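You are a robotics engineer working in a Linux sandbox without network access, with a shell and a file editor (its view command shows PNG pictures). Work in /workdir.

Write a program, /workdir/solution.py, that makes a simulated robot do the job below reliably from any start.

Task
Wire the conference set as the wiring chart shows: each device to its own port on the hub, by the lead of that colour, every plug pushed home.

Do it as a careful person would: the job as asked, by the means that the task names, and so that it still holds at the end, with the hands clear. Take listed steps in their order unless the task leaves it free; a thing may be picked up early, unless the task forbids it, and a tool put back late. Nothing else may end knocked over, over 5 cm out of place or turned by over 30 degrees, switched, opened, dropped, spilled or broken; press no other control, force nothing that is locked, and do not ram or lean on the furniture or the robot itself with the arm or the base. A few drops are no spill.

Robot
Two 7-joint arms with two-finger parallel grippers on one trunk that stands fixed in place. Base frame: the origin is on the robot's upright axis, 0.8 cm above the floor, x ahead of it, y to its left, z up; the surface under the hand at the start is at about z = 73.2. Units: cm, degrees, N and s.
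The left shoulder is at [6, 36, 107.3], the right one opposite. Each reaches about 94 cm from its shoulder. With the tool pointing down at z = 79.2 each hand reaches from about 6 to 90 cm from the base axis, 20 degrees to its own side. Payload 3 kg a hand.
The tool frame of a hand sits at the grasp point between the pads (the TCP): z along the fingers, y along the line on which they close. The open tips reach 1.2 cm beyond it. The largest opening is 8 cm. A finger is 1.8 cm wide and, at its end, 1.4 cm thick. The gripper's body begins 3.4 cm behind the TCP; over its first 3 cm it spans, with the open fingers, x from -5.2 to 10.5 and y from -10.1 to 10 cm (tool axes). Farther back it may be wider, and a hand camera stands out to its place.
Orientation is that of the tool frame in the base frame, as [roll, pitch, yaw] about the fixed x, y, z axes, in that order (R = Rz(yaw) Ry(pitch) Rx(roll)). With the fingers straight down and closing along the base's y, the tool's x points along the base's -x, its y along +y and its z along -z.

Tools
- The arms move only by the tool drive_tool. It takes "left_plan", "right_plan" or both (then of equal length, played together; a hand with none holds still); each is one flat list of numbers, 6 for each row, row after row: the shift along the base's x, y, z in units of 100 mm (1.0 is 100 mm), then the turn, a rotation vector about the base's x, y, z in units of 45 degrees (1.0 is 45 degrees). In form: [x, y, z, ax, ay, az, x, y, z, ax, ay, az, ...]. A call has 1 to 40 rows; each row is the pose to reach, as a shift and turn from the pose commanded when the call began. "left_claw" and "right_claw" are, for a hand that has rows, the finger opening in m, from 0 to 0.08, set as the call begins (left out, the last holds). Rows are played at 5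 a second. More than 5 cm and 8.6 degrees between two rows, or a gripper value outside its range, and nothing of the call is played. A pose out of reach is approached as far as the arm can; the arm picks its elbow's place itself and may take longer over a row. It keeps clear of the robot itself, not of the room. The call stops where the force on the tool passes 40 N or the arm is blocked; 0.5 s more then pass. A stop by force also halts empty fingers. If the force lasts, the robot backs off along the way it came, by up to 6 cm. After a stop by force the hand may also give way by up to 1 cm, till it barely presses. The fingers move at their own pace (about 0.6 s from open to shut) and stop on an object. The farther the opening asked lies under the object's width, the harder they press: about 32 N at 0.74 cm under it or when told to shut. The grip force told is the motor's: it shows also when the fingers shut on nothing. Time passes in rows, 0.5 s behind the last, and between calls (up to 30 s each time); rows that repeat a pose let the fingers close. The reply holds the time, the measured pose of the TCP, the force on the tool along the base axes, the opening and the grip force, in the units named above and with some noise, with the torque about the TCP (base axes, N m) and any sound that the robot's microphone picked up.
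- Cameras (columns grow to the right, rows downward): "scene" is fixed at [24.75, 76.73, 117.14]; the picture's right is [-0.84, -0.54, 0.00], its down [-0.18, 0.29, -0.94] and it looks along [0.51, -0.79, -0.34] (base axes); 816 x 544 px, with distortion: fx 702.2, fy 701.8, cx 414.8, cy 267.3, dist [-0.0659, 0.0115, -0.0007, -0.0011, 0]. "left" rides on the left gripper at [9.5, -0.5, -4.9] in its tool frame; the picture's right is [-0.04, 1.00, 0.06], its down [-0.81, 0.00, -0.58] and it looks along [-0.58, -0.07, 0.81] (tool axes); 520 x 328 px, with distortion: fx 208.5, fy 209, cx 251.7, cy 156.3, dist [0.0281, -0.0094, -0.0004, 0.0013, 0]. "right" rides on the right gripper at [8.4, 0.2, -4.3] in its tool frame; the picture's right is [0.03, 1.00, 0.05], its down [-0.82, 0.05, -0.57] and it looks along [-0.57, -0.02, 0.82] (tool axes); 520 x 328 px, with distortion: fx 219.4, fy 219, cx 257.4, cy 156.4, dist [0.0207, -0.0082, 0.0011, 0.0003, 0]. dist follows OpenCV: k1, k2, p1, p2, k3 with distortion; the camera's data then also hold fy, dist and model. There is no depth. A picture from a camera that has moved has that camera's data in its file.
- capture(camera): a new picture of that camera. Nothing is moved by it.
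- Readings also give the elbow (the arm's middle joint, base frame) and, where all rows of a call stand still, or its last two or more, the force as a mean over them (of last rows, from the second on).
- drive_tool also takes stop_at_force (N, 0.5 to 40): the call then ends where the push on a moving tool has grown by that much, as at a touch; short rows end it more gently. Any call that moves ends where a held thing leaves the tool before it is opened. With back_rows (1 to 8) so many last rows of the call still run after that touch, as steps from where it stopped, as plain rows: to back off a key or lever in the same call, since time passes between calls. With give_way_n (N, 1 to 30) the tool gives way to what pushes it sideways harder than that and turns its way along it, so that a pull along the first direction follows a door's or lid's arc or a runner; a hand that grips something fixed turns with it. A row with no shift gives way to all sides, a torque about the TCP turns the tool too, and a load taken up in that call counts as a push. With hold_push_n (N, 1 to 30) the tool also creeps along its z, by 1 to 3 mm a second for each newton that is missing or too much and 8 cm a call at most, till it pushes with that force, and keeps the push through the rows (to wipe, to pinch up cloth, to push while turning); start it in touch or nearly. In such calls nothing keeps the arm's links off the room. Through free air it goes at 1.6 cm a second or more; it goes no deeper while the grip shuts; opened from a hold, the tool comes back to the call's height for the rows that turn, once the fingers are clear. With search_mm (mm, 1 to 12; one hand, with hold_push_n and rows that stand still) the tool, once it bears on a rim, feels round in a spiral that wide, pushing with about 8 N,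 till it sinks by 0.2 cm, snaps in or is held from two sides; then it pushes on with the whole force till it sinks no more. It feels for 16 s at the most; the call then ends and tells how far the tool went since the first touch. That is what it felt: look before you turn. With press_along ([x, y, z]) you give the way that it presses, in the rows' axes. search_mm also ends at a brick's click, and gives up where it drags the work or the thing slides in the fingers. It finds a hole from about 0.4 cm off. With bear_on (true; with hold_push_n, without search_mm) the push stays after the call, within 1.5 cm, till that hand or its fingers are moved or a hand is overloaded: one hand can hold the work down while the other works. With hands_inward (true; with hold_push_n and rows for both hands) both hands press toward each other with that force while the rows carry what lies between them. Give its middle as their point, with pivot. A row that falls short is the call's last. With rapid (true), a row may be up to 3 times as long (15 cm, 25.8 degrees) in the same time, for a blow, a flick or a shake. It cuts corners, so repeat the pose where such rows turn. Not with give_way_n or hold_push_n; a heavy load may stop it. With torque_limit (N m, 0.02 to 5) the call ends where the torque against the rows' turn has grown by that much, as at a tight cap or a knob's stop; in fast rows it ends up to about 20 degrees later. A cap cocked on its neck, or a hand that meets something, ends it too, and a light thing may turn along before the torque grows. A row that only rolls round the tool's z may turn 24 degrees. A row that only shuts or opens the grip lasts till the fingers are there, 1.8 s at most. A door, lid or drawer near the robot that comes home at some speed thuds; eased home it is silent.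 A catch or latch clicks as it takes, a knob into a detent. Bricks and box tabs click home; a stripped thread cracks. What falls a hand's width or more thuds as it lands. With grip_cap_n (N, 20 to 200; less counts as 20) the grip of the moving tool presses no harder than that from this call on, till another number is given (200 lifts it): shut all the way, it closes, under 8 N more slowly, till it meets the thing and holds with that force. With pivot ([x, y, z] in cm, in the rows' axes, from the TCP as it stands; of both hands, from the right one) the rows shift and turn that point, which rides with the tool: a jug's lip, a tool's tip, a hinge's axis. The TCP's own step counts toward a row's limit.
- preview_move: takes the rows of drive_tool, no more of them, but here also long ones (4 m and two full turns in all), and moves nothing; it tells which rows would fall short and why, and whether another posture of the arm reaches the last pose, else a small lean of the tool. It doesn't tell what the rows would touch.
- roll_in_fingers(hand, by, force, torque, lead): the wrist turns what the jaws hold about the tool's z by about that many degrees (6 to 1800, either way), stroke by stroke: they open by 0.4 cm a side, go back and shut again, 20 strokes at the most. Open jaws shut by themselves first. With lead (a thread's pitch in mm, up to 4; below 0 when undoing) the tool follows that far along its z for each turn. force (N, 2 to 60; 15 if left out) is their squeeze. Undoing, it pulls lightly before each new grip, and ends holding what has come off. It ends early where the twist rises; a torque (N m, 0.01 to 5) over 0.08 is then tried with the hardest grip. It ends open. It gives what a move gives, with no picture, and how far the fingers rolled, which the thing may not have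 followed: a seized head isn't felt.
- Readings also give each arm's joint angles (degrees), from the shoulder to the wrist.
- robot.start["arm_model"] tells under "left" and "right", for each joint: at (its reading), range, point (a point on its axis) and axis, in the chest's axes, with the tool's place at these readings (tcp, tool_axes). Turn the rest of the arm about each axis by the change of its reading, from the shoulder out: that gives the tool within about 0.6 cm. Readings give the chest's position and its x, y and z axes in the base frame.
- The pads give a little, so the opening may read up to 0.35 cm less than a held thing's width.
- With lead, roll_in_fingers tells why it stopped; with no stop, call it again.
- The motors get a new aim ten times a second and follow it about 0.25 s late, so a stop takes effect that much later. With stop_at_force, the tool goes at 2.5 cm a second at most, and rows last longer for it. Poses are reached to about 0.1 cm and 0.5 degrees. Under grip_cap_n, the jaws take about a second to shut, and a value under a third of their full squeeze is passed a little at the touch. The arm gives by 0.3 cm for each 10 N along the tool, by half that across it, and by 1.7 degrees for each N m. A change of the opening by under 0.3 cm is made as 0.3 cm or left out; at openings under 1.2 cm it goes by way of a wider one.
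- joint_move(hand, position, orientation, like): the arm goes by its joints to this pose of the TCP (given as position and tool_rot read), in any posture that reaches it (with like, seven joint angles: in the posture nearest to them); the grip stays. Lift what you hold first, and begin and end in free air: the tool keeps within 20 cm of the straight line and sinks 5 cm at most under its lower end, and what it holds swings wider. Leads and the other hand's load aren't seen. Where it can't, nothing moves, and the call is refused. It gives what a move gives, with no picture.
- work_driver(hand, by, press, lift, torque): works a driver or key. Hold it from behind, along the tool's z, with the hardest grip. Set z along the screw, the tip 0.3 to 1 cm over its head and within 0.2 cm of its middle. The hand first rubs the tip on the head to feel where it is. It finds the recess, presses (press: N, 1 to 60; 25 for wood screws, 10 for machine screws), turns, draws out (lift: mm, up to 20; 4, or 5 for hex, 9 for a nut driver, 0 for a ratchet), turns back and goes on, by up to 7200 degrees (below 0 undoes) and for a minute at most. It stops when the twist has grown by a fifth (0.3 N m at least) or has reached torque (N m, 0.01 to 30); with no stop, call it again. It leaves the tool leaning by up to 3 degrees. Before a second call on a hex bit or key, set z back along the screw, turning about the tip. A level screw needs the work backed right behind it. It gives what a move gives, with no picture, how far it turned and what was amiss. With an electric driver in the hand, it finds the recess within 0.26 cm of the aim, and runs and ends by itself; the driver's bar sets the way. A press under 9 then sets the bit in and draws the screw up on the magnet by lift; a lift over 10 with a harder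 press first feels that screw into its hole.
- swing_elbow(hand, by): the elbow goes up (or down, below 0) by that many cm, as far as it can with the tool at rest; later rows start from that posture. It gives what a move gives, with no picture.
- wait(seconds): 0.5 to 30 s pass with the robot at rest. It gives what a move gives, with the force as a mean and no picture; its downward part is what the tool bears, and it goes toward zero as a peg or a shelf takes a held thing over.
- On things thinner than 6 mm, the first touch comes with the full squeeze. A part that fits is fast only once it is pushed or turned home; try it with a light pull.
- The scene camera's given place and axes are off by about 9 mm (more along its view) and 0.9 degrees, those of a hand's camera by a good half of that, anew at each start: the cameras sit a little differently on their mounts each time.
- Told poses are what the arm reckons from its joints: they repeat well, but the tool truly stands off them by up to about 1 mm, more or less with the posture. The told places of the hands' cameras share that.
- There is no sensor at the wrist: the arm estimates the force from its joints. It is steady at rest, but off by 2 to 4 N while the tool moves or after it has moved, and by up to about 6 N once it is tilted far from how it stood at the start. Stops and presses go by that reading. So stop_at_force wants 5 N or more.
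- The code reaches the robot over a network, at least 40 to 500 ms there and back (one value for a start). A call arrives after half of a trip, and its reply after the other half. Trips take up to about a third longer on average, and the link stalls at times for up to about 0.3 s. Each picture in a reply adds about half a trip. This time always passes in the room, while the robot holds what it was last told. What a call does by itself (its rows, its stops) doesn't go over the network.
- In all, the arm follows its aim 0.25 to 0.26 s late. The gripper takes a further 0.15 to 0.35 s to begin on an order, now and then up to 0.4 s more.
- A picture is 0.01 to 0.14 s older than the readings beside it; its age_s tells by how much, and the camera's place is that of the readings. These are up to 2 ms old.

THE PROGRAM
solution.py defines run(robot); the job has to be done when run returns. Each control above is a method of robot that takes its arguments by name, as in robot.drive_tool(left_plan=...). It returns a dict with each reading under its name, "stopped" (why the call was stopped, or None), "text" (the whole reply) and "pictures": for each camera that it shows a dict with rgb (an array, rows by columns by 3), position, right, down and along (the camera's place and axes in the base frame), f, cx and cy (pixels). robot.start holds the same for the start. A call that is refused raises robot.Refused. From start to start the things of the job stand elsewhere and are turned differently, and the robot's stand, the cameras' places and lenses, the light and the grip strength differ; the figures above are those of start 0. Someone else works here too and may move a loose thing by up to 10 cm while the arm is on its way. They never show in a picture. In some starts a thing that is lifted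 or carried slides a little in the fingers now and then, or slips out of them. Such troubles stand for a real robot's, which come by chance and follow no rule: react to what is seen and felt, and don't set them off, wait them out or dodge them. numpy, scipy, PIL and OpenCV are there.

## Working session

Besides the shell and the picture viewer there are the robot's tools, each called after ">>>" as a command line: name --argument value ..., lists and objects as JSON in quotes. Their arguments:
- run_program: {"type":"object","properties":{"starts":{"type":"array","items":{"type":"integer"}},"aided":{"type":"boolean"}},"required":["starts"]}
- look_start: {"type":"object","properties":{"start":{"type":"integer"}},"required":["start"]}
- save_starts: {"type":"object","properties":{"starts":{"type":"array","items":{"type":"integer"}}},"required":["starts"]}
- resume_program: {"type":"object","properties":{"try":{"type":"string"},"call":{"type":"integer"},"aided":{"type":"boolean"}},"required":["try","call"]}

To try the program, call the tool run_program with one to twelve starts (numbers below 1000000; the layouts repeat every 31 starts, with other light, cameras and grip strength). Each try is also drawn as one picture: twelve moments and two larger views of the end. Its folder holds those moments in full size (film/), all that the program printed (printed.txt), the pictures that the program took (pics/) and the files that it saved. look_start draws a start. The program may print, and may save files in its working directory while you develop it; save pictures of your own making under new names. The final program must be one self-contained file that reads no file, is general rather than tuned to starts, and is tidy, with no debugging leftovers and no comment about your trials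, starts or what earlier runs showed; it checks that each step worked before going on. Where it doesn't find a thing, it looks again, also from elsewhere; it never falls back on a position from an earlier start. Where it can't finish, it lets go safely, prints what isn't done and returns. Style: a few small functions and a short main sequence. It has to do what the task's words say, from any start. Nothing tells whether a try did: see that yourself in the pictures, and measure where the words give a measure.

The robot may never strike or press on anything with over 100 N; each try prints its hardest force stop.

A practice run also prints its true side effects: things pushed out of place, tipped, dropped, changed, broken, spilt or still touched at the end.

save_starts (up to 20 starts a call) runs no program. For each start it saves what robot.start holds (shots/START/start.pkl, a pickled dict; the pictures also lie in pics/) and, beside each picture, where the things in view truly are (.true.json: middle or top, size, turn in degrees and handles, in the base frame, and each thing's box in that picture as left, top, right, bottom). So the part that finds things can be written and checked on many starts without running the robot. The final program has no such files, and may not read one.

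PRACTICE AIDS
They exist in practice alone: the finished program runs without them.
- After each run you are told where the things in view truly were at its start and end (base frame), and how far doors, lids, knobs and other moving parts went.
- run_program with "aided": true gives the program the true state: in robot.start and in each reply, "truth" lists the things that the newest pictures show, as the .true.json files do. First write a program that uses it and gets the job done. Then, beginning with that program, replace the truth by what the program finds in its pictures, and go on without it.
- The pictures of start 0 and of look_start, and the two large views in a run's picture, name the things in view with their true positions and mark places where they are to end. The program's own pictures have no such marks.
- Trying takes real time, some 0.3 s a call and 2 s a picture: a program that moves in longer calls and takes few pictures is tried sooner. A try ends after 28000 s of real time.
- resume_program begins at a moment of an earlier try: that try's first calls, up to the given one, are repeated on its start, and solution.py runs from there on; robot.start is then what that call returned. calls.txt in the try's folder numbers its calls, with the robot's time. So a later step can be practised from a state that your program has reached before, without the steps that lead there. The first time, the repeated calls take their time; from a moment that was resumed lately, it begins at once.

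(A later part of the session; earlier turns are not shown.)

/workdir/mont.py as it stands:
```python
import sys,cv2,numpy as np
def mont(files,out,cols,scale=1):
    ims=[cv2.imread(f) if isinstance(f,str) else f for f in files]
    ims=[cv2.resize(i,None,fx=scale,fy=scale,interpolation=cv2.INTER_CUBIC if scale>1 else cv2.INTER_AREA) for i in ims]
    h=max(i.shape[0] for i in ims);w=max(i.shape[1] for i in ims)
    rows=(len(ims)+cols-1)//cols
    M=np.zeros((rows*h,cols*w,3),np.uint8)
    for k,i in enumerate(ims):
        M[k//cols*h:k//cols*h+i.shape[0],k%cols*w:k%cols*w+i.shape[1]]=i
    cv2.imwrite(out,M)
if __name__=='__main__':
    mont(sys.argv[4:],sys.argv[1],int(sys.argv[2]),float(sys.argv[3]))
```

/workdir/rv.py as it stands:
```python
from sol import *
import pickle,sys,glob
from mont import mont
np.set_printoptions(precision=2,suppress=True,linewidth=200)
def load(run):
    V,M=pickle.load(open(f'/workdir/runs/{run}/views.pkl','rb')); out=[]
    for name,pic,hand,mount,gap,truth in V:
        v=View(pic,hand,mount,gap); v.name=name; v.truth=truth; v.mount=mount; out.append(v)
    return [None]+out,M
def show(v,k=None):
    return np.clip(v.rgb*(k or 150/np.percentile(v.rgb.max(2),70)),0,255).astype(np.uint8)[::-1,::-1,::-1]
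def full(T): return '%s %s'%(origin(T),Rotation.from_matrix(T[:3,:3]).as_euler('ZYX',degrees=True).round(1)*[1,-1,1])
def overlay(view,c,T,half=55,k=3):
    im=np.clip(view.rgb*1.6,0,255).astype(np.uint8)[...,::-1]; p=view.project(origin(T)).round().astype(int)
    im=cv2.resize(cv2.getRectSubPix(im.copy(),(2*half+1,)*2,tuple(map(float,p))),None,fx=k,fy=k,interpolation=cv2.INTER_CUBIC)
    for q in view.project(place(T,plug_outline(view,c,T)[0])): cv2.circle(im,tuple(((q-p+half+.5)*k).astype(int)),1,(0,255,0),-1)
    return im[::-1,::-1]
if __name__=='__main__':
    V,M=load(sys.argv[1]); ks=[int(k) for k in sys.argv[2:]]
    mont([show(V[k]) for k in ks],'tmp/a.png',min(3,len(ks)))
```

```bash
cd /workdir && cat src/d_leads.py src/f_setup.py
```

```text
# ---------------------------------------------------------------- finding the table and the leads

CELL = 0.15
GRID = lattice(steps(0.7, 34, CELL), steps(-62, 62, CELL), 0.45)
ON_TABLE = (1, 1, 0.05, 10, 8, 8)  # how freely a plug may lie: x, y, z, yaw, pitch, roll


def area(mask):
    return mask.sum() * CELL ** 2


def patches(mask, least):
    """The connected parts of the mask that have at least this area."""
    _, labels, stats, _ = cv2.connectedComponentsWithStats(mask.astype(np.uint8))
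    return mask & (stats[labels, cv2.CC_STAT_AREA] * CELL ** 2 > least)


def distances(mask):
    return CELL * cv2.distanceTransform((~mask).astype(np.uint8), cv2.DIST_L2, 5)


def look_up(values, points):
    """The values that a map of the desk holds at these points."""
    cells = ((points - GRID[0, 0])[:, :2] / CELL).astype(int).clip(0, np.array(values.shape) - 1)
    return values[cells[:, 0], cells[:, 1]]


def find_desk(views, guess):
    """The table's front edge: the strongest straight change of colour near the guess."""
    strip, best = lattice(steps(-14, 14, 0.25), steps(-40, 40, 1), 0), (guess, 0.0)
    for yaw in steps(-24, 24, 0.5):
        frame, change = guess @ pose((0, 0, 0), yaw), 0
        for view in views:
            seen = view.sample(view.seen, place(frame, strip)) > 0.99
            light = np.log(view.sample(view.rgb, place(frame, strip)) + 6)
            change += (np.clip(light[3:] - light[:-3], -0.3, 0.3) * (seen[3:] & seen[:-3])[..., None]).sum(1)
        strength = norm(change, axis=1)
        if strength.max() > best[1]:
            best = frame @ shift(strip[strength.argmax(), 0, 0] + 0.4), strength.max()
    return best[0]


def lead_colours(rgb, seen):
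    """Where a top view shows each lead's colour, judged against the table round about."""
    def peaks(strength, least):
        return (strength > least) & (strength > 0.4 * cv2.dilate(strength, disc(4)))

    rgb = cv2.GaussianBlur(rgb, (0, 0), 0.7)
    table = cv2.medianBlur(np.where(seen[..., None], rgb, np.median(rgb[seen], axis=0)).astype(np.uint8), 51)
    red, green, blue = cv2.split(np.log((rgb + 3) / (table + 3.0)))
    dark = cv2.morphologyEx(np.log(rgb[..., :2].max(2) * seen + 3), cv2.MORPH_BLACKHAT, disc(1.2 / CELL))
    masks = {"red": peaks(red - green, np.maximum(0.22, 0.7 * (green - blue))),
             "blue": peaks(blue - red, np.maximum(0.4, -0.8 * green))}
    other = cv2.dilate((masks["red"] | masks["blue"]).astype(np.uint8), disc(1)) > 0
    masks["yellow"] = peaks(red - blue, np.maximum(0.3, 2 * (red - green))) & (red > -0.45) & ~other
    masks["black"] = peaks(dark, 0.5) & ~other & ~masks["yellow"]
    return masks


class Survey:
    """A map of the leads on the table, put together from several views."""

    def __init__(self, views, desk, solids):
        self.desk, self.views, self.points = desk, views, place(desk, GRID)
        self.masks = {colour: np.zeros(GRID.shape[:2], bool) for colour in LEADS}
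        self.source, nearest = np.zeros(GRID.shape[:2], int), np.full(GRID.shape[:2], np.inf)
        for number, view in enumerate(views):
            free = view.seen.copy()
            for frame, *extent in solids:
                view.cover(free, place(frame, corners(*extent)))
            seen = view.sample(cv2.erode(free, disc(2)), self.points) > 0.99
            distance = np.where(seen, norm(self.points - origin(view.camera), axis=2), np.inf)
            for colour, mask in lead_colours(view.sample(view.rgb, self.points), seen).items():
                self.masks[colour] = np.where(distance < nearest, mask, self.masks[colour])
            self.source[distance < nearest] = number
            nearest = np.minimum(nearest, distance)
        self.hidden = np.isinf(nearest)
        self.masks = {colour: patches(mask, 0.5) for colour, mask in self.masks.items()}

    def others(self, colour, *plugs):
        """Where the other leads lie. Specks on these plugs, which mirror any colour, are left out."""
        shiny = np.any([within(self.points, plug, (-2.5, 3.3), (-1.2, 1.2)) for plug in plugs], axis=0)
        return np.any([mask & ~shiny | patches(mask, 2.5) for other, mask in self.masks.items() if other != colour], axis=0)

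    def plugs(self, colour):
        """Poses of what looks like a plug of this colour with its cable, the likeliest first."""
        lead, span = LEADS[colour], steps(-4.2, 4.2, CELL)
        image = np.where(self.masks[colour], 1, 0.4 * (self.others(colour) | self.hidden)).astype(np.float32)
        yaws, scores = steps(0, 350, 10), []
        for yaw in yaws:
            x, y, _ = np.moveaxis(place(pose((0, 0, 0), -yaw), lattice(span, span, 0)), -1, 0)
            edge = np.maximum(abs(x) - BODY / 2, abs(y) - lead.width / 2)
            tail = (abs(y) < 0.3) & (abs(x) > BODY / 2) & (abs(x) < 4)
            parts = ((1, (edge < 0) & (abs(y) > 0.25)), (-1, (edge > 0.25) & (edge < 0.7) & (abs(y) > 0.6)),
                     (0.3, tail & (x < 0)), (-0.3, tail & (x > 0)))
            scores.append(cv2.filter2D(image, -1, sum(weight * part / part.sum() for weight, part in parts)))
        score, turn, found = np.max(scores, axis=0), np.argmax(scores, axis=0), []
        while score.max() > 0.65:
            cell = np.unravel_index(score.argmax(), score.shape)
            guess = lying(self.desk, colour, self.desk @ pose(GRID[cell], yaws[turn[cell]]), -6)
            plug, match = fit_plug(self.views[self.source[cell]], colour, guess, ON_TABLE, 0.6)
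            if score.max() + match > 1.45:
                found.append(lying(self.desk, colour, plug))
            score[norm(GRID - GRID[cell], axis=2) < 5] = 0
        return found


TINTS = {"red": (1, -1, 0), "blue": (-1, 0, 1), "yellow": (2, 0, -2), "black": (0, -1, 0)}


def perch(colour, plug):
    """The height of a plug's middle over the table when it lies tilted like this."""
    lead, (along, across, flat) = LEADS[colour], abs(plug[2, :3])
    thickness = lead.height * np.hypot(across, flat) if colour == "black" else lead.width * across + lead.height * flat
    return (BODY * along + thickness) / 2


def lying(desk, colour, plug, pitch=0.0, roll=0.0):
    """This plug as it would lie on the table with this tilt."""
    frame = pose((*origin(plug)[:2], origin(desk)[2]), heading(plug), pitch, roll)
    return raised(frame, perch(colour, frame))


def plug_outline(view, colour, frame):
    """Points on the body's outline, in the plug's frame, and their outward normals in the picture."""
    lead = LEADS[colour]
    half = np.array([BODY, lead.width, lead.height]) / 2
    if colour == "black":
        turns = np.radians(steps(0, 340, 20))
        shape = np.array([(x, np.cos(turn), np.sin(turn)) for x in (-1, 1) for turn in turns])
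        shape = np.concatenate([shape * (half - bevel) for bevel in ((0.08, 0, 0), (0, 0.08, 0.08))])
    else:
        shape = np.concatenate([corners(*[(-1, 1)] * 3) * (half - bevel) for bevel in 0.08 * (1 - np.eye(3))])
    pixels = view.project(place(frame, shape))
    hull, points, normals = cv2.convexHull(pixels, returnPoints=False).ravel(), [], []
    for a, b in zip(hull, np.roll(hull, -1)):
        side = pixels[b] - pixels[a]
        count = round(min(norm(side), 60) / 2)
        points += [shape[a] + (k + 0.5) / count * (shape[b] - shape[a]) for k in range(count)]
        normals += [np.array([side[1], -side[0]]) / max(norm(side), 1)] * count
    return np.reshape(points, (-1, 3)), np.reshape(normals, (-1, 2))


def plug_edges(view, colour, frame, reach):
    """For each outline point in sight, the nearest clear edge of that colour and its clearness."""
    points, normals = plug_outline(view, colour, frame)
    reach = max(2.0, reach * view.lens[0, 0] / norm(origin(frame) - origin(view.camera)))
    offsets = steps(-reach - 2.5, reach + 2.5, 0.5)
    pixels = view.project(place(frame, points))
    lines = (pixels[:, None] + offsets[:, None] * normals[:, None]).astype(np.float32)
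    rgb = cv2.remap(cv2.GaussianBlur(view.rgb, (0, 0), 0.8), lines, None, cv2.INTER_CUBIC)
    tint = np.log(np.maximum(rgb, 0) + 4) @ TINTS[colour]
    clear = np.clip((tint[:, :-10] - tint[:, 10:] - 0.15) / 0.3, 0, 1)
    strength = clear * norm(np.gradient(np.sqrt(np.maximum(rgb, 0)), axis=1), axis=2)[:, 5:-5]
    best = (strength * (1 - 0.5 * (offsets[5:-5] / reach) ** 2)).argmax(1)
    weights = strength ** 2 * (abs(np.arange(strength.shape[1]) - best[:, None]) <= 3) + 1e-12
    edges = pixels + normals * (weights @ offsets[5:-5] / weights.sum(1))[:, None]
    clear = clear[np.arange(len(best)), best]
    seen = cv2.remap(view.seen, (edges + 2 * normals)[None].astype(np.float32), None, cv2.INTER_NEAREST)[0] > 0
    used = seen if colour == "black" else seen | (clear > 0.5)
    return points[used], normals[used], edges[used], clear[used]


def fit_plug(view, colour, guess, spread, reach):
    """Fit the body's outline: the plug's pose and the share of the outline that is confirmed.

    `spread` is the guess's uncertainty in x, y, z, yaw, pitch and roll. A plug tilts over its lower edges.
    """
    def moved(x):
        frame = level @ pose(x[:3] * spread[:3], *tilt + x[3:] * spread[3:])
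        return raised(frame, perch(colour, frame) - perch(colour, guess))

    def misses(x):
        return ((view.project(place(moved(x), points)) - edges) * normals).sum(1)

    x, level = np.zeros(6), pose(origin(guess), heading(guess))
    tilt = angles(inv(level) @ guess)
    for share in (1, 1, 0.6, 0.4, 0.2, 0.1, 0.1):
        points, normals, edges, clear = plug_edges(view, colour, moved(x), share * reach)
        if clear.sum() < 6:
            return guess, 0.0
        for tolerance in np.array([8, 4, 2, 2]) * share + 0.5:
            slopes = np.array([misses(x + step) - misses(x - step) for step in 0.1 * np.eye(6)]).T / 0.2
            weight = 0.5 * clear / (1 + (misses(x) / tolerance) ** 2) / tolerance ** 2
            x = x - np.linalg.solve(weight * slopes.T @ slopes + np.eye(6), weight * slopes.T @ misses(x) + x)
    return moved(x), np.mean(clear * (abs(misses(x)) < 1.2))


# ---------------------------------------------------------------- getting to know the table

def calibrate(hand):
    """Look about from several poses and fit the camera's mount; returns the corrected views."""
    stations = [shift(0, 8 + 18 * hand.side) @ pose(point, *angles) for point, angles in (
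        ((58, 8, 93), (-35, 5, 0)), ((60, 8, 93), (0, 0, -25)), ((62, 0, 93), (0, -22, 0)),
        ((60, -8, 93), (0, 0, 25)), ((58, -8, 93), (35, 5, 0)), ((60, 0, 91), (0, 28, 0)),
        ((56, 0, 85), (0, 5, 0)))]
    hand.travel(stations[0], gap=3)
    views = []
    for station in stations:
        hand.move(station)
        views.append(hand.look())
    hand.mount = fit_mount(views)
    return [View(view.picture, view.hand, hand.mount, view.gap) for view in views]


def locate_box(rig, name, along, doubt):
    """Find the box that stands about `along` to the left of the desk's middle."""
    for aside in (0, 5, -5, 10, -10):
        stations = [rig.desk @ pose((x, along + aside + y, z), 0, LEAN) for x, y, z in ((10, 2, 10), (12.5, -2, 8))]
        hand, views = rig.hand_for(*stations), []
        if hand is None:
            continue
        hand.travel(stations[0], gap=8)
        for station in stations:
            hand.move(station)
            views.append(hand.look())
        guess = rig.desk @ shift(22, along + aside)
        guess, score = search_box(views, name, guess, (-7, 5), (-doubt, doubt), 0.5, 32)
        frame, match = refine_box(views, name, guess, [colour for colour in BOXES[name].ports
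                                                       if (colour, name) not in rig.plugged])
        note("box", name, frame, score, match)
        if score > 0.5 and match > 0.88:
            rig.boxes[name] = frame
            return
    raise Setback(f"the {name} box was not found")


def locate_everything(rig):
    left, right = (calibrate(hand) for hand in rig.hands)
    desk = find_desk(left[1:4] + right[1:4], rig.desk)
    hub, _ = search_box([left[0], left[6], right[4], right[6]], "hub", desk @ shift(22), (-7, 5), (-32, 32), 2, 16)
    desk = find_desk(left[1:4] + right[1:4], desk @ shift(0, *place(inv(desk), origin(hub))[1:]))
    rig.desk = desk
    locate_box(rig, "hub", 0, 14)
    rig.desk = desk @ shift(0, *place(inv(desk), origin(rig.boxes["hub"]))[1:])
    for name, along in (("speaker", -20), ("camera", -34), ("power", 34), ("network", 20)):
        locate_box(rig, name, along, 7)
    rig.desk[2, 3] = np.median([origin(frame)[2] for frame in rig.boxes.values()])


def back_box(rig, name):
    """Slide a box against the rail behind it, so that it stands firm when a plug is pushed in."""
    x, y, _ = rig.on_desk(rig.boxes[name] @ shift(2))
    gap, ahead = min(8, BOXES[name].width - 4.5), rig.desk[:3, 0]
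    askew = (gap / 2 + 1.5) * abs(rig.boxes[name][:3, 1] @ ahead)
    start = rig.desk @ pose((x - 4.6 - askew, y, 4.4), 0, 27)
    hand = max(rig.hands, key=lambda hand: hand.spare_reach(start))
    hand.travel(start, gap=gap)
    hand.snapped = False
    hand.press(ahead, 26 if name == "hub" else 17, RAIL - BOX_DEPTH - rig.on_desk(start)[0])
    note("push", name, rig.on_desk(hand.pose)[0] + 1.25, hand.reading("wrist_force"))
    hand.nudge(-2 * ahead, 1)
    locate_box(rig, name, y, 4)


def look_down(rig, places):
    views = []
    for x, y in places if rig.hands[1].resting else places[::-1]:
        for station in (rig.desk @ pose((x - back, y, 22), 0, back - 10) for back in (0, 5, 10)):
            if hand := rig.hand_for(station):
                hand.travel(station, gap=8)
                views.append(hand.look())
                break
    return views


def is_seated(rig, views, colour, name):
    seat = rig.seat(colour, name)
    near = sorted(views, key=lambda view: norm(origin(view.camera) - origin(seat)))[:2]
    fits = [fit_plug(view, colour, seat, (0.5, 0.3, 0.05, 3, 1, 1), 0.5) for view in near]
    note("seated", colour, name, *[v for plug, match in fits for v in (origin(inv(seat) @ plug)[:2], match)])
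    return max(match for _, match in fits) > 0.5


def survey(rig):
    """Map the leads, unless none was touched since; looks from more places if a plug is missing."""
    def due(colour):
        return 2 - sum(colour in port for port in rig.plugged)

    views = []
    for places in () if rig.survey else ([(10, 33), (10, 11), (10, -11), (10, -33)],
                                         [(22, 50), (3, 22), (3, 0), (3, -22), (22, -50)]):
        views += look_down(rig, places)
        rig.survey = Survey(views, rig.desk, rig.solids())
        plugs = {colour: rig.survey.plugs(colour) for colour in LEADS}
        for (colour, name), home in list(rig.plugged.items()):
            if (len(plugs[colour]) > due(colour) or not home) and not is_seated(rig, views, colour, name):
                del rig.plugged[colour, name]
        rig.survey.loose = {colour: plugs[colour][:due(colour)] for colour in LEADS}
        note("loose", *[f"{c[:3]} {rig.on_desk(p)[:2].round().astype(int)} {heading(inv(rig.desk) @ p):.0f}" for c in plugs for p in plugs[c]])
        if all(len(plugs[colour]) >= due(colour) for colour in LEADS):
            break
    return rig.survey
```

```bash
cd /workdir && cat src/b_camera.py src/c_ports.py src/z_dev.py; cat x6.py | head -40
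```

```text
# ---------------------------------------------------------------- cameras

def told_pose(picture):
    matrix = shift(*picture["position"])
    axes = np.column_stack([picture["right"], picture["down"], picture["along"]])
    matrix[:3, :3] = Rotation.from_matrix(axes).as_matrix()
    return matrix


class View:
    """An undistorted picture of a hand camera; `seen` marks what the fingers leave free."""

    def __init__(self, picture, hand, mount, gap):
        self.picture, self.hand, self.gap = picture, hand, gap
        self.camera = hand @ mount
        self.lens = np.array([[picture["f"], 0, picture["cx"]],
                              [0, picture.get("fy", picture["f"]), picture["cy"]], [0, 0, 1]])
        self.projection = self.lens @ inv(self.camera)[:3]
        rgb = np.asarray(picture["rgb"], np.uint8)
        maps = cv2.initUndistortRectifyMap(self.lens, np.array(picture.get("dist", [0.0] * 5)), None,
                                           self.lens, rgb.shape[1::-1], cv2.CV_32FC1)
        self.rgb = cv2.remap(rgb, *maps, cv2.INTER_CUBIC, borderMode=cv2.BORDER_REPLICATE).astype(np.float32)
        self.grey = self.rgb.mean(2)
        self.seen = cv2.remap(np.ones_like(self.grey), *maps, cv2.INTER_NEAREST)
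        for side in (1, -1):
            for part in (corners((-1, 1), (-0.05, 1.5), (-1.05, 0.7)),
                         np.r_[corners((-1, 1), (0.7, 1.5), 0.4), corners((-1.2, 1.2), (0.9, 3), (2.2, 4))]):
                self.cover(self.seen, place(hand, (part + (0, gap / 2, 0)) * (1, side, 1)))
        self.cover(self.seen, place(hand, corners((-2, 2), (-10, 10), (3.3, 6))))

    def project(self, points):
        image = place(self.projection, points)
        return (image[..., :2] / np.maximum(image[..., 2:], 0.5)).astype(np.float32)

    def sample(self, image, points):
        return cv2.remap(image, self.project(points), None, cv2.INTER_LINEAR)

    def cover(self, mask, points):
        """Clear the mask where the convex body with these corners shows."""
        cv2.fillConvexPoly(mask, cv2.convexHull(self.project(points).round().astype(np.int32)), 0)


def matched_rays(views):
    """Features seen in two views each: both views' numbers and both rays in camera axes."""
    sift, found, pairs = cv2.SIFT_create(contrastThreshold=0.02, enable_precise_upscale=True), [], []
    for view in views:
        mask = cv2.erode(view.seen, disc(5)).astype(np.uint8)
        points, looks = sift.detectAndCompute(view.grey.astype(np.uint8), mask)
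        rays = np.array([(*point.pt, 1) for point in points]).reshape(-1, 3) @ inv(view.lens).T
        found.append((rays / norm(rays, axis=1, keepdims=True), looks))
    for i, j in itertools.combinations([k for k in range(len(views)) if len(found[k][0]) > 1], 2):
        for best, second in cv2.BFMatcher().knnMatch(found[i][1], found[j][1], 2):
            if best.distance < 0.75 * second.distance:
                pairs.append((i, j, found[i][0][best.queryIdx], found[j][0][best.trainIdx]))
    if len(pairs) < 50:
        raise Setback("too little is in view to calibrate a camera")
    return map(np.array, zip(*pairs))


def steepest_rise(positions, profile):
    slope = np.gradient(profile)
    near = abs(positions - positions[slope.argmax()]) < 0.12
    return np.average(positions, weights=near * np.maximum(slope - 0.4 * slope.max(), 1e-9))


def pad_corners(views):
    """The pads' outer lower corners in the hand frame, and the pixels at which they show."""
    view, still = views[0], np.sort([view.grey for view in views], axis=0)[-3:].mean(0)
    span, points, pixels = steps(-0.25, 0.25, 0.01), [], []
    pattern = np.pad(np.zeros((14, 28), np.float32), ((0, 7), (7, 0)), constant_values=1)
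    for side in (1, -1):
        corner = np.array([-0.9, side * (view.gap / 2 + 0.92), -0.94])
        around = corner + lattice(0, side * steps(-2.4, 2.05, 0.05), steps(-2.05, 3.1, 0.05))
        patch = view.sample(np.log((still + 5) / np.median(still)), place(view.hand, around))
        match = cv2.matchTemplate(np.minimum(patch, -0.4), pattern, cv2.TM_CCOEFF)
        rough = around[14:, 7:][np.unravel_index(match.argmax(), match.shape)]
        across = lattice(0, side * span, steps(0.4, 1.0, 0.05))
        down = lattice(0, side * steps(-0.65, -0.25, 0.05), -span)
        out = steepest_rise(span, view.sample(still, place(view.hand, rough + across)).mean(1))
        low = steepest_rise(span, view.sample(still, place(view.hand, rough + down)).mean(0))
        points.append(corner)
        pixels.append(view.project(place(view.hand, rough + (0, side * out, -low))))
    return np.array(points), np.array(pixels)


def fit_mount(views):
    """The camera's true pose on its hand, from features of the room and from the finger pads."""
    first, second, rays_a, rays_b = matched_rays(views)
    hands = np.array([view.hand for view in views])
    told = inv(views[0].hand) @ views[0].camera

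    def mount(x):
        return told @ pose(x[:3], *x[3:])

    def ray_misses(x):
        cameras = hands @ mount(x)
        a = np.einsum("nij,nj->ni", cameras[first, :3, :3], rays_a)
        b = np.einsum("nij,nj->ni", cameras[second, :3, :3], rays_b)
        base = cameras[second, :3, 3] - cameras[first, :3, 3]
        scale = np.hypot(norm(np.cross(base, a), axis=1), norm(np.cross(base, b), axis=1))
        return views[0].lens[0, 0] * (np.cross(base, a) * b).sum(1) / (scale + 1e-9)

    def pad_misses(x):
        image = place(views[0].lens @ inv(mount(x))[:3], pads)
        miss = image[:, :2] / image[:, 2:] - pixels
        return np.r_[8 * miss.mean(0), 2 * (miss[0] - miss[1])]

    def misses(x):
        return np.r_[weight * ray_misses(x), pad_misses(x), x]

    x = np.zeros(6)
    for tolerances in ((8, 5, 3, 2), (1.5, 1, 0.6, 0.6, 0.6)):
        pads, pixels = pad_corners([View(view.picture, view.hand, mount(x), view.gap) for view in views])
        for tolerance in tolerances:
            weight = 1 / (1 + (ray_misses(x) / tolerance) ** 2)
            x = least_squares(misses, x).x
    return mount(x)

# ---------------------------------------------------------------- finding boxes and their ports

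def socket_layers(colour, y, z, blur):
    """How far plate and hole cover the points (y, z) round a socket's middle."""
    def rounded(size, radius):
        dy, dz = abs(y) - size[0] / 2 + radius, abs(z) - size[1] / 2 + radius
        outside = np.hypot(np.maximum(dy, 0), np.maximum(dz, 0)) + np.minimum(np.maximum(dy, dz), 0) - radius
        return 0.5 - 0.5 * np.tanh(outside / blur)
    return rounded(PLATE, 0.2), rounded(LEADS[colour].hole, 0.32 if colour == "black" else 0.02)


def label_layer(text, y, z):
    """How far the lettering covers the points (y, z) round a label's middle."""
    canvas = np.zeros((60, 200), np.uint8)
    cv2.putText(canvas, text, (15, 40), cv2.FONT_HERSHEY_SIMPLEX, 1, 255, 3)
    left, top, width, height = cv2.boundingRect(canvas)
    columns = left + width * (0.5 - y / 4.42) - 0.5
    rows = top + height * (0.5 - z * len(text) / 4.4) - 0.5
    canvas = cv2.GaussianBlur(canvas.astype(np.float32) / 255, (0, 0), 2)
    return cv2.remap(canvas, columns.astype(np.float32), rows.astype(np.float32), cv2.INTER_LINEAR)


def face_pattern(name, y, z):
    box = BOXES[name]
    pattern = np.full(y.shape, box.shade)
    for colour, offset in box.ports.items():
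        plate, hole = socket_layers(colour, y - offset, z - PORT_HEIGHT, 0.08)
        ink = 0.4 if box.shade > 1 else 1.15
        pattern += (1 - box.shade) * plate - 0.72 * hole
        pattern += (ink - box.shade) * label_layer(LEADS[colour].label, y - offset, z - 5.1)
    return pattern.astype(np.float32)


def fine_detail(image, seen):
    """The logarithm of the image without its shading; zero where it is not seen."""
    image = np.log(image + 6) * seen
    shading = cv2.blur(image, (15, 15)) / (cv2.blur(seen, (15, 15)) + 1e-4)
    return cv2.GaussianBlur((image - shading) * seen, (0, 0), 0.8)


def search_box(views, name, guess, ahead, aside, rise, turn):
    """Search round a guess for the box's lettered front: its pose and how well it matches."""
    cell, half = 0.125, max(BOXES[name].ports.values()) + 2.8
    face = lattice(0, steps(-half, half, cell), steps(1.9, 5.7, cell))
    pattern = 100 * face_pattern(name, face[..., 1], face[..., 2])
    pattern = fine_detail(pattern, np.ones_like(pattern))
    strip = lattice(0, steps(aside[0] - half, aside[1] + half, cell), steps(1.9 - rise, 5.7 + rise, cell))
    best = guess, -1.0
    for x, yaw in itertools.product(steps(*ahead, 0.7), steps(-turn, turn, 4 if name == "hub" else 8)):
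        frame = guess @ pose((x, np.mean(aside), 0), yaw) @ shift(y=-np.mean(aside))
        points, scores = place(frame, strip), []
        for view in views:
            seen = (view.sample(view.seen, points) > 0.99).astype(np.float32)
            detail = fine_detail(view.sample(view.grey, points), seen)
            energy = cv2.matchTemplate(detail ** 2 + 1e-3, np.ones_like(pattern), cv2.TM_CCORR)
            scores.append(cv2.matchTemplate(detail, pattern, cv2.TM_CCORR) / np.sqrt(energy) / norm(pattern))
        score = np.mean(scores, axis=0)
        if score.max() > best[1]:
            i, j = np.unravel_index(score.argmax(), score.shape)
            best = frame @ shift(0, aside[0] + i * cell, j * cell - rise), score.max()
    return best


def refine_box(views, name, guess, colours):
    """Fit plates and holes of these open ports: the box's pose and how well they match.

    A single view only shifts the front within its plane.
    """
    def moved(x):
        return guess @ (pose(x[:3], 10 * x[3]) if len(views) > 1 else shift(0, x[1], x[2]))

    patch = lattice(0, steps(-1.65, 1.65, 0.05), steps(-1.3, 1.3, 0.05))
    y, z = patch[..., 1], patch[..., 2]
    ports = {colour: patch + (0, BOXES[name].ports[colour], PORT_HEIGHT) for colour in colours}

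    def sightings(frame, blur):
        for view, (colour, points) in itertools.product(views, ports.items()):
            seen = view.sample(cv2.erode(view.seen, disc(3)), place(frame, points)) > 0.99
            plate, hole = socket_layers(colour, y, z, blur)
            if seen.mean() > 0.6 and seen[hole > 0.5].mean() > 0.9:
                shading = np.linalg.qr(np.stack([y ** 0, y, z], -1)[seen])[0]
                model = np.linalg.qr(np.stack([y ** 0, y, z, plate, hole], -1)[seen])[0]
                yield view, points, seen, shading, model

    def unexplained(frame, view, points, seen, shading, model):
        grey = view.sample(view.grey, place(frame, points))[seen]
        return (grey - model @ (grey @ model)) / (np.std(grey - shading @ (grey @ shading)) + 0.1)

    def misfit(x):
        return np.concatenate([unexplained(moved(x), *sighting) for sighting in found] + [x])

    def slopes(x):
        return np.array([misfit(x + step) - misfit(x - step) for step in 0.02 * np.eye(4)]).T / 0.04

    x = np.zeros(4)
    for blur in (0.2, 0.08):
        found = list(sightings(moved(x), blur))
        if len({id(sighting[0]) for sighting in found}) < len(views):
            return guess, 0.0
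        x = least_squares(misfit, x, slopes, loss="soft_l1", f_scale=0.4, xtol=1e-3, max_nfev=25).x
    return moved(x), np.median([1 - np.mean(unexplained(moved(x), *sighting) ** 2) for sighting in found])


# ======== dev
import pickle as _pk, time as _time, traceback as _tb
np.set_printoptions(precision=2,suppress=True,linewidth=200)
DEV={'log':open('log.txt','w') if __name__!='sol' else None,'truth':{}, 'plugs':[], 'views':[], 'rig':None,'n':0,'t0':_time.time()}
def _fmt(a):
    if isinstance(a,np.ndarray) and a.shape==(4,4):
        e=Rotation.from_matrix(a[:3,:3]).as_euler('ZYX',degrees=True)*[1,-1,1]
        return '<%.2f %.2f %.2f|%.1f %.1f %.1f>'%(*origin(a),*e)
    if isinstance(a,(float,np.floating)): return '%.2f'%a
    return str(a)
def note(*a):
    a=list(a); rig=DEV['rig']
    if a[0] in('box','port'):
        T=a[2]; a[2]=inv(rig.desk)@T
        if a[1] in DEV['truth']: a+=['ERR',inv(DEV['truth'][a[1]])@T]
    if a[0] in('hover','held'):
        T=a[2]; a[2]=inv(rig.desk)@T if a[0]=='hover' else ''
        P=[pose(t['centre'],t['yaw']+90,t['tilt']-90)@shift((1-LEADS[a[1]].tip)/2) for t in DEV['plugs'] if a[1] in t['name']]
        if P: a+=['ERR',min((inv(G)@T for G in P),key=lambda E:norm(origin(E)))]
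    print('%4.0f #%d'%(rig.reply['time'],len(DEV['views'])),*map(_fmt,a),file=DEV['log'],flush=True)
_look=Hand.look
def look(self):
    r=self.rig.robot.capture(camera=self.name); picture=r['pictures'][self.name]
    DEV['plugs']=[t for t in r.get('truth',[]) if 'plug' in t['name']]
    for t in r.get('truth',[]):
        for n in BOXES:
            if n in t['name'] and 'yaw' in t: DEV['truth'][n]=pose((*t['centre'][:2],t['foot_top_z'][0]),t['yaw']+90)@shift(-5.5)
    v=View(picture, told_pose(picture) @ inv(self.told_mount), self.mount, self.gap)
    DEV['views'].append((self.name,picture,v.hand,self.mount,v.gap,r.get('truth'))); return v
Hand.look=look
_ri=Rig.__init__
def ri(self,robot): _ri(self,robot); DEV['rig']=self
Rig.__init__=ri
_dr=Hand.drive
def dr(self,rows,gap=None,guard=None,**k):
    r=_dr(self,rows,gap,guard,**k); t=self.rig.reply['text']
    h=[l for l in t.split('\n') if 'heard' in l and 'snap' not in l]
    J=self.reading('joint angles'); w=abs(J[0])>100
    DEV[self.name]=w
    h+=[l[l.find('('):] for l in t.split('\n') if 'out of reach' in l]
    if h and not r and 'heard' not in h[0]:
        if self.rig.reply['time']-DEV.get('last',-99)<15: return r
        DEV['last']=self.rig.reply['time']
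    if h or (r and guard is None and not k) or (r and 'leave' in str(self.rig.reply['stopped'])): note('EVENT',h,self.rig.reply['stopped'],inv(self.rig.desk)@self.pose)
    return r
Hand.drive=dr
_si=Survey.__init__
def si(self,views,desk,solids):
    _si(self,views,desk,solids); DEV['n']+=1
    im=np.zeros(GRID.shape,np.uint8)
    for k,v in enumerate(views):
        rgb=v.sample(v.rgb,self.points); m=self.source==k
        im[m]=np.clip(rgb*170/np.median(rgb[m&~self.hidden].max(1)),0,255)[m][:,::-1] if (m&~self.hidden).any() else 0
    im[self.hidden]=90
    for c,m in self.masks.items(): im[m]={'red':(0,0,255),'black':(0,0,0),'yellow':(0,255,255),'blue':(255,60,0)}[c]
    cv2.imwrite('map%02d.png'%DEV['n'],im[::-1,::-1]); note('map',DEV['n'])
    DEV.setdefault('maps',[]).append((len(DEV['views']),len(views),desk.copy(),dict(DEV['rig'].boxes),set(DEV['rig'].plugged)))
Survey.__init__=si
def dev_run(f):
    def run(robot):
        try: f(robot)
        except BaseException: print(_tb.format_exc()[-400:])
        finally:
            _pk.dump((DEV['views'],DEV.get('maps')),open('views.pkl','wb'))
    return run
if 'run' in globals(): run=dev_run(run)

ST={'desk': [[0.9862856015372314, -0.16504760586067765, 0.0, 58.29670278545899], [0.16504760586067765, 0.9862856015372314, 0.0, 15.087336475823847], [0.0, 0.0, 1.0, 73.5200761615743], [0.0, 0.0, 0.0, 1.0]], 'boxes': {'hub': [[0.9874409492372057, -0.15798851784077905, 0.0, 83.14667219328811], [0.15798851784077905, 0.9874409492372057, 0.0, 18.63398010761327], [0.0, 0.0, 1.0, 73.52675918548645], [0.0, 0.0, 0.0, 1.0]], 'speaker': [[0.9857429432984656, -0.168258282819236, 0.0, 86.34557603295086], [0.168258282819236, 0.9857429432984656, 0.0, -1.1292362482131904], [0.0, 0.0, 0.9999999999999999, 73.53937663321315], [0.0, 0.0, 0.0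, 1.0]], 'camera': [[0.9865692321518867, -0.16334365666054118, 0.0, 88.42678840147114], [0.16334365666054118, 0.9865692321518867, 0.0, -13.772422874752552], [0.0, 0.0, 1.0, 73.51889171034775], [0.0, 0.0, 0.0, 1.0]], 'power': [[0.9936076523332253, -0.11288858766437203, 0.0, 77.66020157395086], [0.112888587664372, 0.9936076523332252, 0.0, 53.33317593814686], [0.0, 0.0, 0.9999999999999999, 73.48084999821695], [0.0, 0.0, 0.0, 1.0]], 'network': [[0.9845676158921278, -0.17500459918668324, 0.0, 79.55623308549444], [0.17500459918668324, 0.9845676158921278, 0.0, 39.5825769294626], [0.0, 0.0, 1.0, 73.55411733906651], [0.0, 0.0, 0.0, 1.0]]}, 'plugged': {('black', 'hub'): True, ('red', 'hub'): True, ('black', 'power'): True, ('blue', 'speaker'): True, ('yellow', 'hub'): True, ('yellow', 'network'): True, ('blue', 'hub'): True}, 'mount': {'left': [[-0.08262059978662714, 0.8195605013700468, 0.5670047804780626, -9.18752950314391], [0.9964198703640756, 0.05770090554977318, 0.06179035072222085, -0.3193458304398609], [0.01792424153309976, 0.5700799856974583, -0.8213936519554124, 5.251124786120511], [0.0, 0.0, 0.0, 1.0]], 'right': [[0.04772231288976561, 0.8604109677845803, 0.5073613577800864, -9.50113148399765], [0.9978886523952769, -0.018664953627572707, -0.062208174115775366, -0.14143754662275532], [-0.044054719079678346, 0.5092588595420625, -0.8594850759057587, 5.087856743730693], [0.0, 0.0, 0.0, 1.0]]}, 'told': {'left': [[-0.08188154082542096, 0.8265894242975144, 0.556817148543001, -8.969999999999999], [0.9965503933939746, 0.06032654657902363, 0.05699141342485971, -0.20000000000000284], [0.013517643965177966, 0.5595628931740849, -0.828677646545554, 4.639999999999986], [0.0, 0.0, 0.0, 1.0]], 'right': [[0.052423732596755465, 0.862668503369848, 0.5030455302994459, -9.22999999999999], [0.9976824675177783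, -0.02336378106950281, -0.06390483347739585, -0.46999999999999886], [-0.04337564141613626, 0.5052298358447995, -0.8618940577031353, 4.77000000000001], [0.0, 0.0, 0.0, 1.0]]}}
def _x(robot):
    robot.start['pictures']={n:robot.capture(camera=n)['pictures'][n] for n in SIDES}
    rig=Rig(robot); rig.desk=np.array(ST['desk']); rig.boxes={k:np.array(v) for k,v in ST['boxes'].items()}; rig.plugged=ST['plugged']
    for h in rig.hands: h.mount=np.array(ST['mount'][h.name]); h.told_mount=np.array(ST['told'][h.name])
    wire(rig,"red")
    for h in rig.hands: h.rest()
    report(rig)
run=dev_run(_x)
```

```bash
cd /workdir && cat runs/021_start39/log.txt | cut -c1-260 | head -60; ls runs/021_start39 runs/021_start39/pics | head -80
```

```text
1379 #4 map 1
1379 #4 loose
1402 #9 map 2
1402 #9 loose
1402 #9 haul red <1.58 -12.25 1.30|6.0 8.0 0.0> right
1417 #9 grip 0.27 <1.62 -12.29 1.37|5.7 7.7 0.2> [-0.1  1.2 -0.3]
1455 #13 map 3
1455 #13 loose red [ 15 -25] -57
1455 #13 fetch red <15.40 -25.46 0.55|-56.5 -0.0 0.0> to <13.00 -29.96 0.55|-56.5 -0.0 0.0> right 1.30 [7. 1.]
1473 #13 grip 0.27 <8.92 -21.55 1.38|-39.1 7.9 -0.0> [-0.2  1.  -0.8]
1500 #17 map 4
1500 #17 loose red [  3 -28] -97
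1510 #18 hover red <3.06 -28.28 0.61|-97.5 -2.3 0.6> 0.68 right 1.53 ERR <0.18 -0.02 -0.51|0.0 22.7 0.6>
1518 #18 grip 1.70 <3.02 -28.06 1.50|-97.1 21.8 -0.1> [ 1.   1.7 -0.2]
1524 #19 port camera <24.95 -33.48 0.02|-0.1 -0.0 0.0> 0.98 ERR <0.06 -0.06 0.04|0.4 -0.0 0.0>
1534 #19 press 0.85 [-18.   -4.5   4.9] False
1549 #19 search [-0.18 -0.16  0.27] False
1556 #19 EVENT [] stopped in row 1 (right hand): the force on the tool passed its limit at 92 N (the readings are from after the stop); the commanded pose is now the measured one <23.53 -33.56 4.70|-0.8 23.6 -0.3>
1556 #19 shove
1556 #19 home [ 0.31 -0.03  0.38] 4.95 False
1563 #19 stuck False
1565 #19 SETBACK the red plug missed its socket in the camera box
1600 #23 map 5
1600 #23 loose red [  3 -27] -90
1610 #24 hover red <2.98 -27.19 0.67|-89.1 -4.4 0.4> 0.65 right 1.53 ERR <0.17 0.03 -0.57|0.4 22.6 0.2>
1618 #24 grip 1.70 <2.96 -27.06 1.50|-88.9 22.1 -0.2> [-0.3  2.1 -0.1]
1624 #25 port camera <24.95 -33.65 0.01|-0.1 -0.0 0.0> 0.98 ERR <0.09 -0.03 0.03|0.4 -0.0 0.0>
1635 #25 press 0.65 [-20.1  -3.1   3.2] False
1642 #25 search [0.34 0.07 1.06] False
1648 #25 home [0.39 0.08 1.07] 38.01 False
1656 #25 stuck False
1657 #25 SETBACK the red plug missed its socket in the camera box
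1693 #29 map 6
1693 #29 loose red [  3 -26] -81
1702 #30 hover red <2.90 -26.54 0.88|-80.6 -13.4 0.4> 0.66 right 1.53 ERR <0.30 0.03 -0.48|-0.1 20.6 0.5>
1710 #30 grip 1.70 <2.82 -26.37 1.54|-80.8 16.0 0.1> [-0.4  1.5 -0.8]
1715 #31 port camera <24.95 -33.61 0.02|-0.1 -0.0 0.0> 0.98 ERR <0.09 -0.00 0.04|0.4 -0.0 0.0>
1728 #31 press 0.56 [-20.8  -4.8   4.7] False
1737 #31 home [0.42 0.07 0.39] 31.56 False
1744 #31 stuck False
1746 #31 SETBACK the red plug missed its socket in the camera box
1781 #35 map 7
1781 #35 loose red [  3 -26] -81
1790 #36 hover red <2.69 -26.12 0.76|-71.3 -5.8 3.9> 0.49 right 1.53 ERR <0.71 -0.18 -0.68|10.4 37.7 -3.3>
1798 #36 grip 1.70 <2.56 -25.93 1.51|-71.3 22.1 0.1> [ 0.   1.9 -1.1]
1804 #37 port camera <24.95 -33.63 0.01|-0.1 -0.0 0.0> 0.98 ERR <0.09 -0.02 0.03|0.4 -0.0 0.0>
1820 #37 press -0.11 [-17.8  -3.7   4.8] False
1825 #37 home [0.31 0.12 0.24] 32.40 False
1833 #37 stuck False
1834 #37 SETBACK the red plug missed its socket in the camera box
runs/021_start39:
calls.txt
film
film.png
log.txt
map01.png
map02.png
map03.png
map04.png
map05.png
map06.png
map07.png
pics
printed.txt
solution.py
views.pkl

runs/021_start39/pics:
774_right.json
774_right.png
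775_left.json
775_left.png
776_right.json
776_right.png
779_right.json
779_right.png
782_left.json
782_left.png
784_left.json
784_left.png
786_left.json
786_left.png
788_left.json
788_left.png
790_left.json
790_left.png
792_left.json
792_left.png
795_right.json
795_right.png
797_right.json
797_right.png
813_right.json
813_right.png
816_left.json
816_left.png
818_left.json
818_left.png
820_left.json
820_left.png
834_right.json
834_right.png
837_left.json
837_left.png
839_left.json
839_left.png
841_left.json
841_left.png
845_right.json
845_right.png
852_right.json
852_right.png
879_right.json
879_right.png
883_left.json
883_left.png
885_left.json
885_left.png
887_left.json
887_left.png
890_right.json
890_right.png
897_right.json
897_right.png
925_right.json
925_right.png
928_left.json
928_left.png
930_left.json
930_left.png
```

```bash
cd /workdir && grep -n "" runs/021_start39/calls.txt | awk -F: '$1>=850 && $1<=875' | cut -c1-260; python3 rv.py 021_start39 17 18 23 29 35; grep -h "shove" -A1 runs/01[5-8]*/log.txt | grep home | wc -l; grep -h "EVENT.*force" runs/01[5-8]*/log.txt | sed 's/.*limit at \([0-9]*\) N.*/\1/' | sort -n | uniq -c | tr '\n' ';'
```

```text
850:850 1667.8 s drive_tool
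851:851 1669.5 s drive_tool
852:852 1671.1 s drive_tool
853:853 1672.9 s drive_tool
854:854 1674.1 s drive_tool
855:855 1678.7 s drive_tool
856:856 1679.0 s capture
857:857 1682.2 s drive_tool
858:858 1686.6 s drive_tool
859:859 1686.8 s capture
860:860 1689.6 s drive_tool
861:861 1689.9 s capture
862:862 1692.6 s drive_tool
863:863 1692.9 s capture
864:864 1697.3 s drive_tool
865:865 1701.7 s drive_tool
866:866 1702.0 s capture
867:867 1703.5 s drive_tool
868:868 1705.9 s drive_tool
869:869 1707.9 s drive_tool
870:870 1709.5 s drive_tool
871:871 1711.5 s drive_tool
872:872 1714.9 s drive_tool
873:873 1715.2 s capture
874:874 1718.0 s drive_tool
875:875 1719.8 s drive_tool
8
      8 40;      2 41;      1 44;      1 46;      1 52;
```

View /workdir/tmp/a.png

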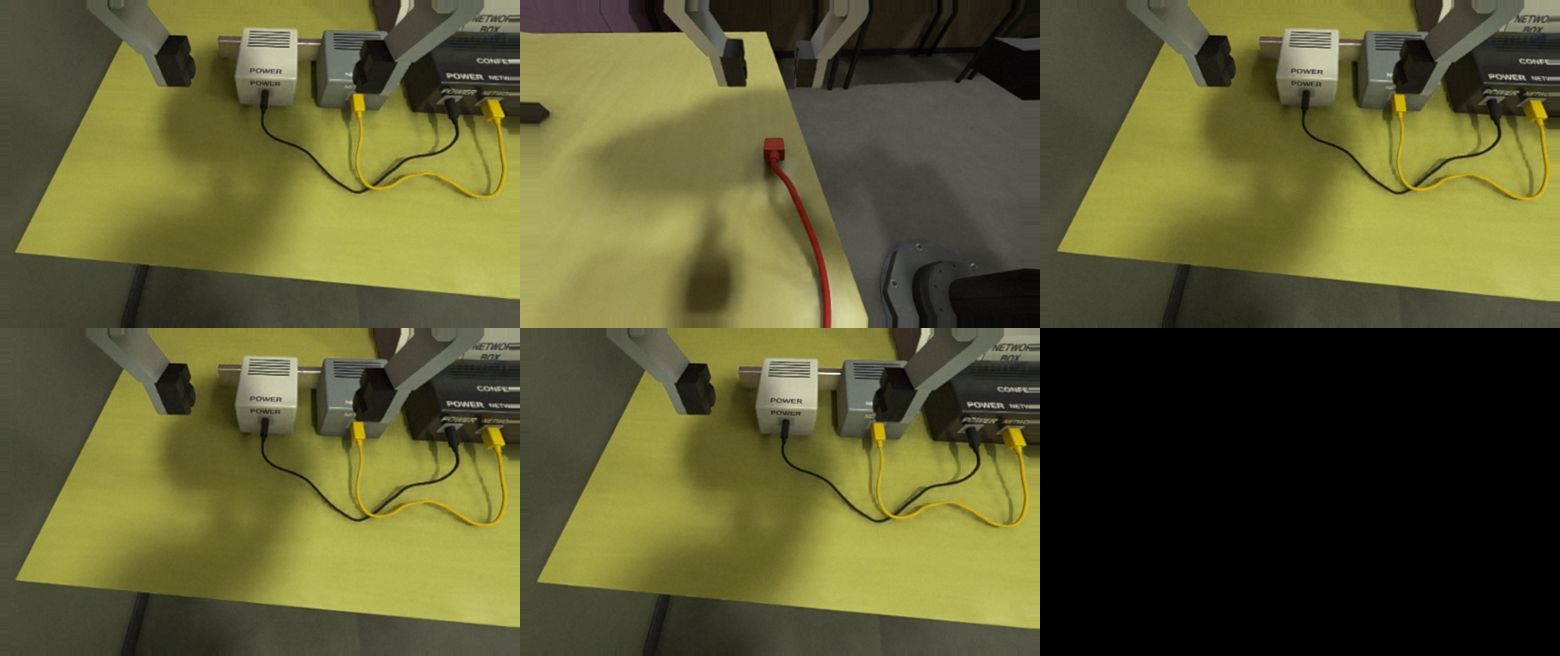

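```bash
cd /workdir && for f in runs/01[3-8]*/log.txt; do grep -H -B3 -A3 "shove" $f | cut -c1-170 | sed 's/runs\///; s/\/log.txt//' ; done | head -90
```

```text
017_start31-1393 #140 port hub <24.94 -0.26 -0.03|-0.1 -0.0 0.0> 0.97 ERR <0.14 -0.03 -0.06|-0.1 -0.0 0.0>
017_start31-1407 #140 press 0.22 [-16.    1.2   4.2] False
017_start31-1415 #140 EVENT [] stopped in row 1 (right hand): the force on the tool passed its limit at 44 N (the readings are from after the stop); the comm
017_start31:1415 #140 shove
017_start31-1415 #140 home [ 0.28 -0.03  0.01] -2.65 True
017_start31-1436 #144 seated black hub [-0.15  0.09] 0.76 [-0.24 -0.04] 0.74
017_start31-1436 #144 seated black power [-0.13 -0.03] 0.96 [-0.18 -0.07] 0.88
017_start33-1094 #114 port speaker <25.05 -20.39 0.07|-0.4 -0.0 0.0> 0.97 ERR <-0.05 -0.05 0.09|-0.4 -0.0 0.0>
017_start33-1105 #114 press 0.49 [-15.6  -4.8   2.3] False
017_start33-1111 #114 EVENT [] stopped in row 2 (right hand): the force on the tool passed its limit at 40 N (the readings are from after the stop); the comm
017_start33:1112 #114 shove
017_start33-1112 #114 home [-0.11  0.04 -0.26] 11.62 False
017_start33-1118 #114 stuck False
017_start33-1120 #114 SETBACK the blue plug missed its socket in the speaker box
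--
017_start33-1750 #172 grip 1.71 [  7.54 -33.5    1.44] [0.1 0.4 1.3]
017_start33-1756 #173 port camera <25.19 -32.87 -0.08|1.0 -0.0 0.0> 0.98 ERR <0.26 -0.12 -0.06|0.0 -0.0 0.0>
017_start33-1767 #173 press 0.55 [-13.8  -2.3   2.9] False
017_start33:1773 #173 shove
017_start33-1773 #173 home [0.29 0.15 0.02] 27.70 False
017_start33-1780 #173 stuck True
017_start33-1796 #173 press -0.38 [-11.9  -0.9   1.5] True
017_start35-1669 #164 grip 1.61 [  8.21 -27.74   1.46] [ 0.6  0.3 -1.2]
017_start35-1675 #165 port speaker <24.88 -20.98 0.04|-1.0 -0.0 0.0> 0.97 ERR <0.05 -0.05 -0.01|-0.5 -0.0 0.0>
017_start35-1687 #165 press 0.43 [-14.7  -3.8   2. ] False
017_start35:1694 #165 shove
017_start35-1694 #165 home [ 0.27  0.18 -0.25] 35.59 True
017_start35-1717 #169 seated black hub [-0.24  0.06] 0.65 [-0.28  0.01] 0.74
017_start35-1717 #169 seated black power [-0.35 -0.19] 1.00 [-0.39 -0.15] 0.96
017_start36-1966 #164 stuck True
017_start36-1992 #164 press 0.56 [-13.4  -2.4   2.3] False
017_start36-2000 #164 EVENT [] stopped in row 2 (right hand): the force on the tool passed its limit at 40 N (the readings are from after the stop); the comm
017_start36:2001 #164 shove
017_start36-2001 #164 home [-0.36  0.2   0.14] 19.30 False
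017_start36-2006 #164 stuck True
017_start36-2025 #164 press 0.34 [-15.9  -3.3   3.8] False
017_start36-2031 #164 EVENT [] stopped in row 1 (right hand): the force on the tool passed its limit at 52 N (the readings are from after the stop); the comm
017_start36:2031 #164 shove
017_start36-2031 #164 home [-0.3   0.22  0.16] 6.21 False
017_start36-2035 #164 stuck True
017_start36-2062 #168 seated black hub [-0.28  0.04] 0.66 [-0.22 -0.03] 0.65
017_start38- 867 #95 port hub <25.42 0.15 -0.03|-0.1 -0.0 0.0> 0.97 ERR <0.15 -0.14 -0.02|0.4 -0.0 0.0>
017_start38- 879 #95 press 0.70 [-15.7  -0.3  -1.9] False
017_start38- 885 #95 EVENT [] stopped in row 2 (right hand): the force on the tool passed its limit at 41 N (the readings are from after the stop); the comma
017_start38: 886 #95 shove
017_start38- 886 #95 home [-0.46  0.16 -0.09] 20.89 False
017_start38- 889 #95 stuck True
017_start38- 894 #95 press 0.50 [-13.7  -2.5   3.3] False
--
017_start38-1641 #163 port speaker <25.31 -19.62 -0.02|-0.5 -0.0 0.0> 0.98 ERR <0.07 -0.13 -0.01|-0.0 -0.0 0.0>
017_start38-1654 #163 press 0.23 [-14.    1.8   0.9] False
017_start38-1661 #163 EVENT [] stopped in row 2 (right hand): the force on the tool passed its limit at 41 N (the readings are from after the stop); the comm
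017_start38:1662 #163 shove
017_start38-1662 #163 home [ 0.11  0.03 -0.03] 20.52 False
017_start38-1665 #163 stuck True
017_start38-1675 #163 press -0.15 [-13.8   2.1   2.8] False
```

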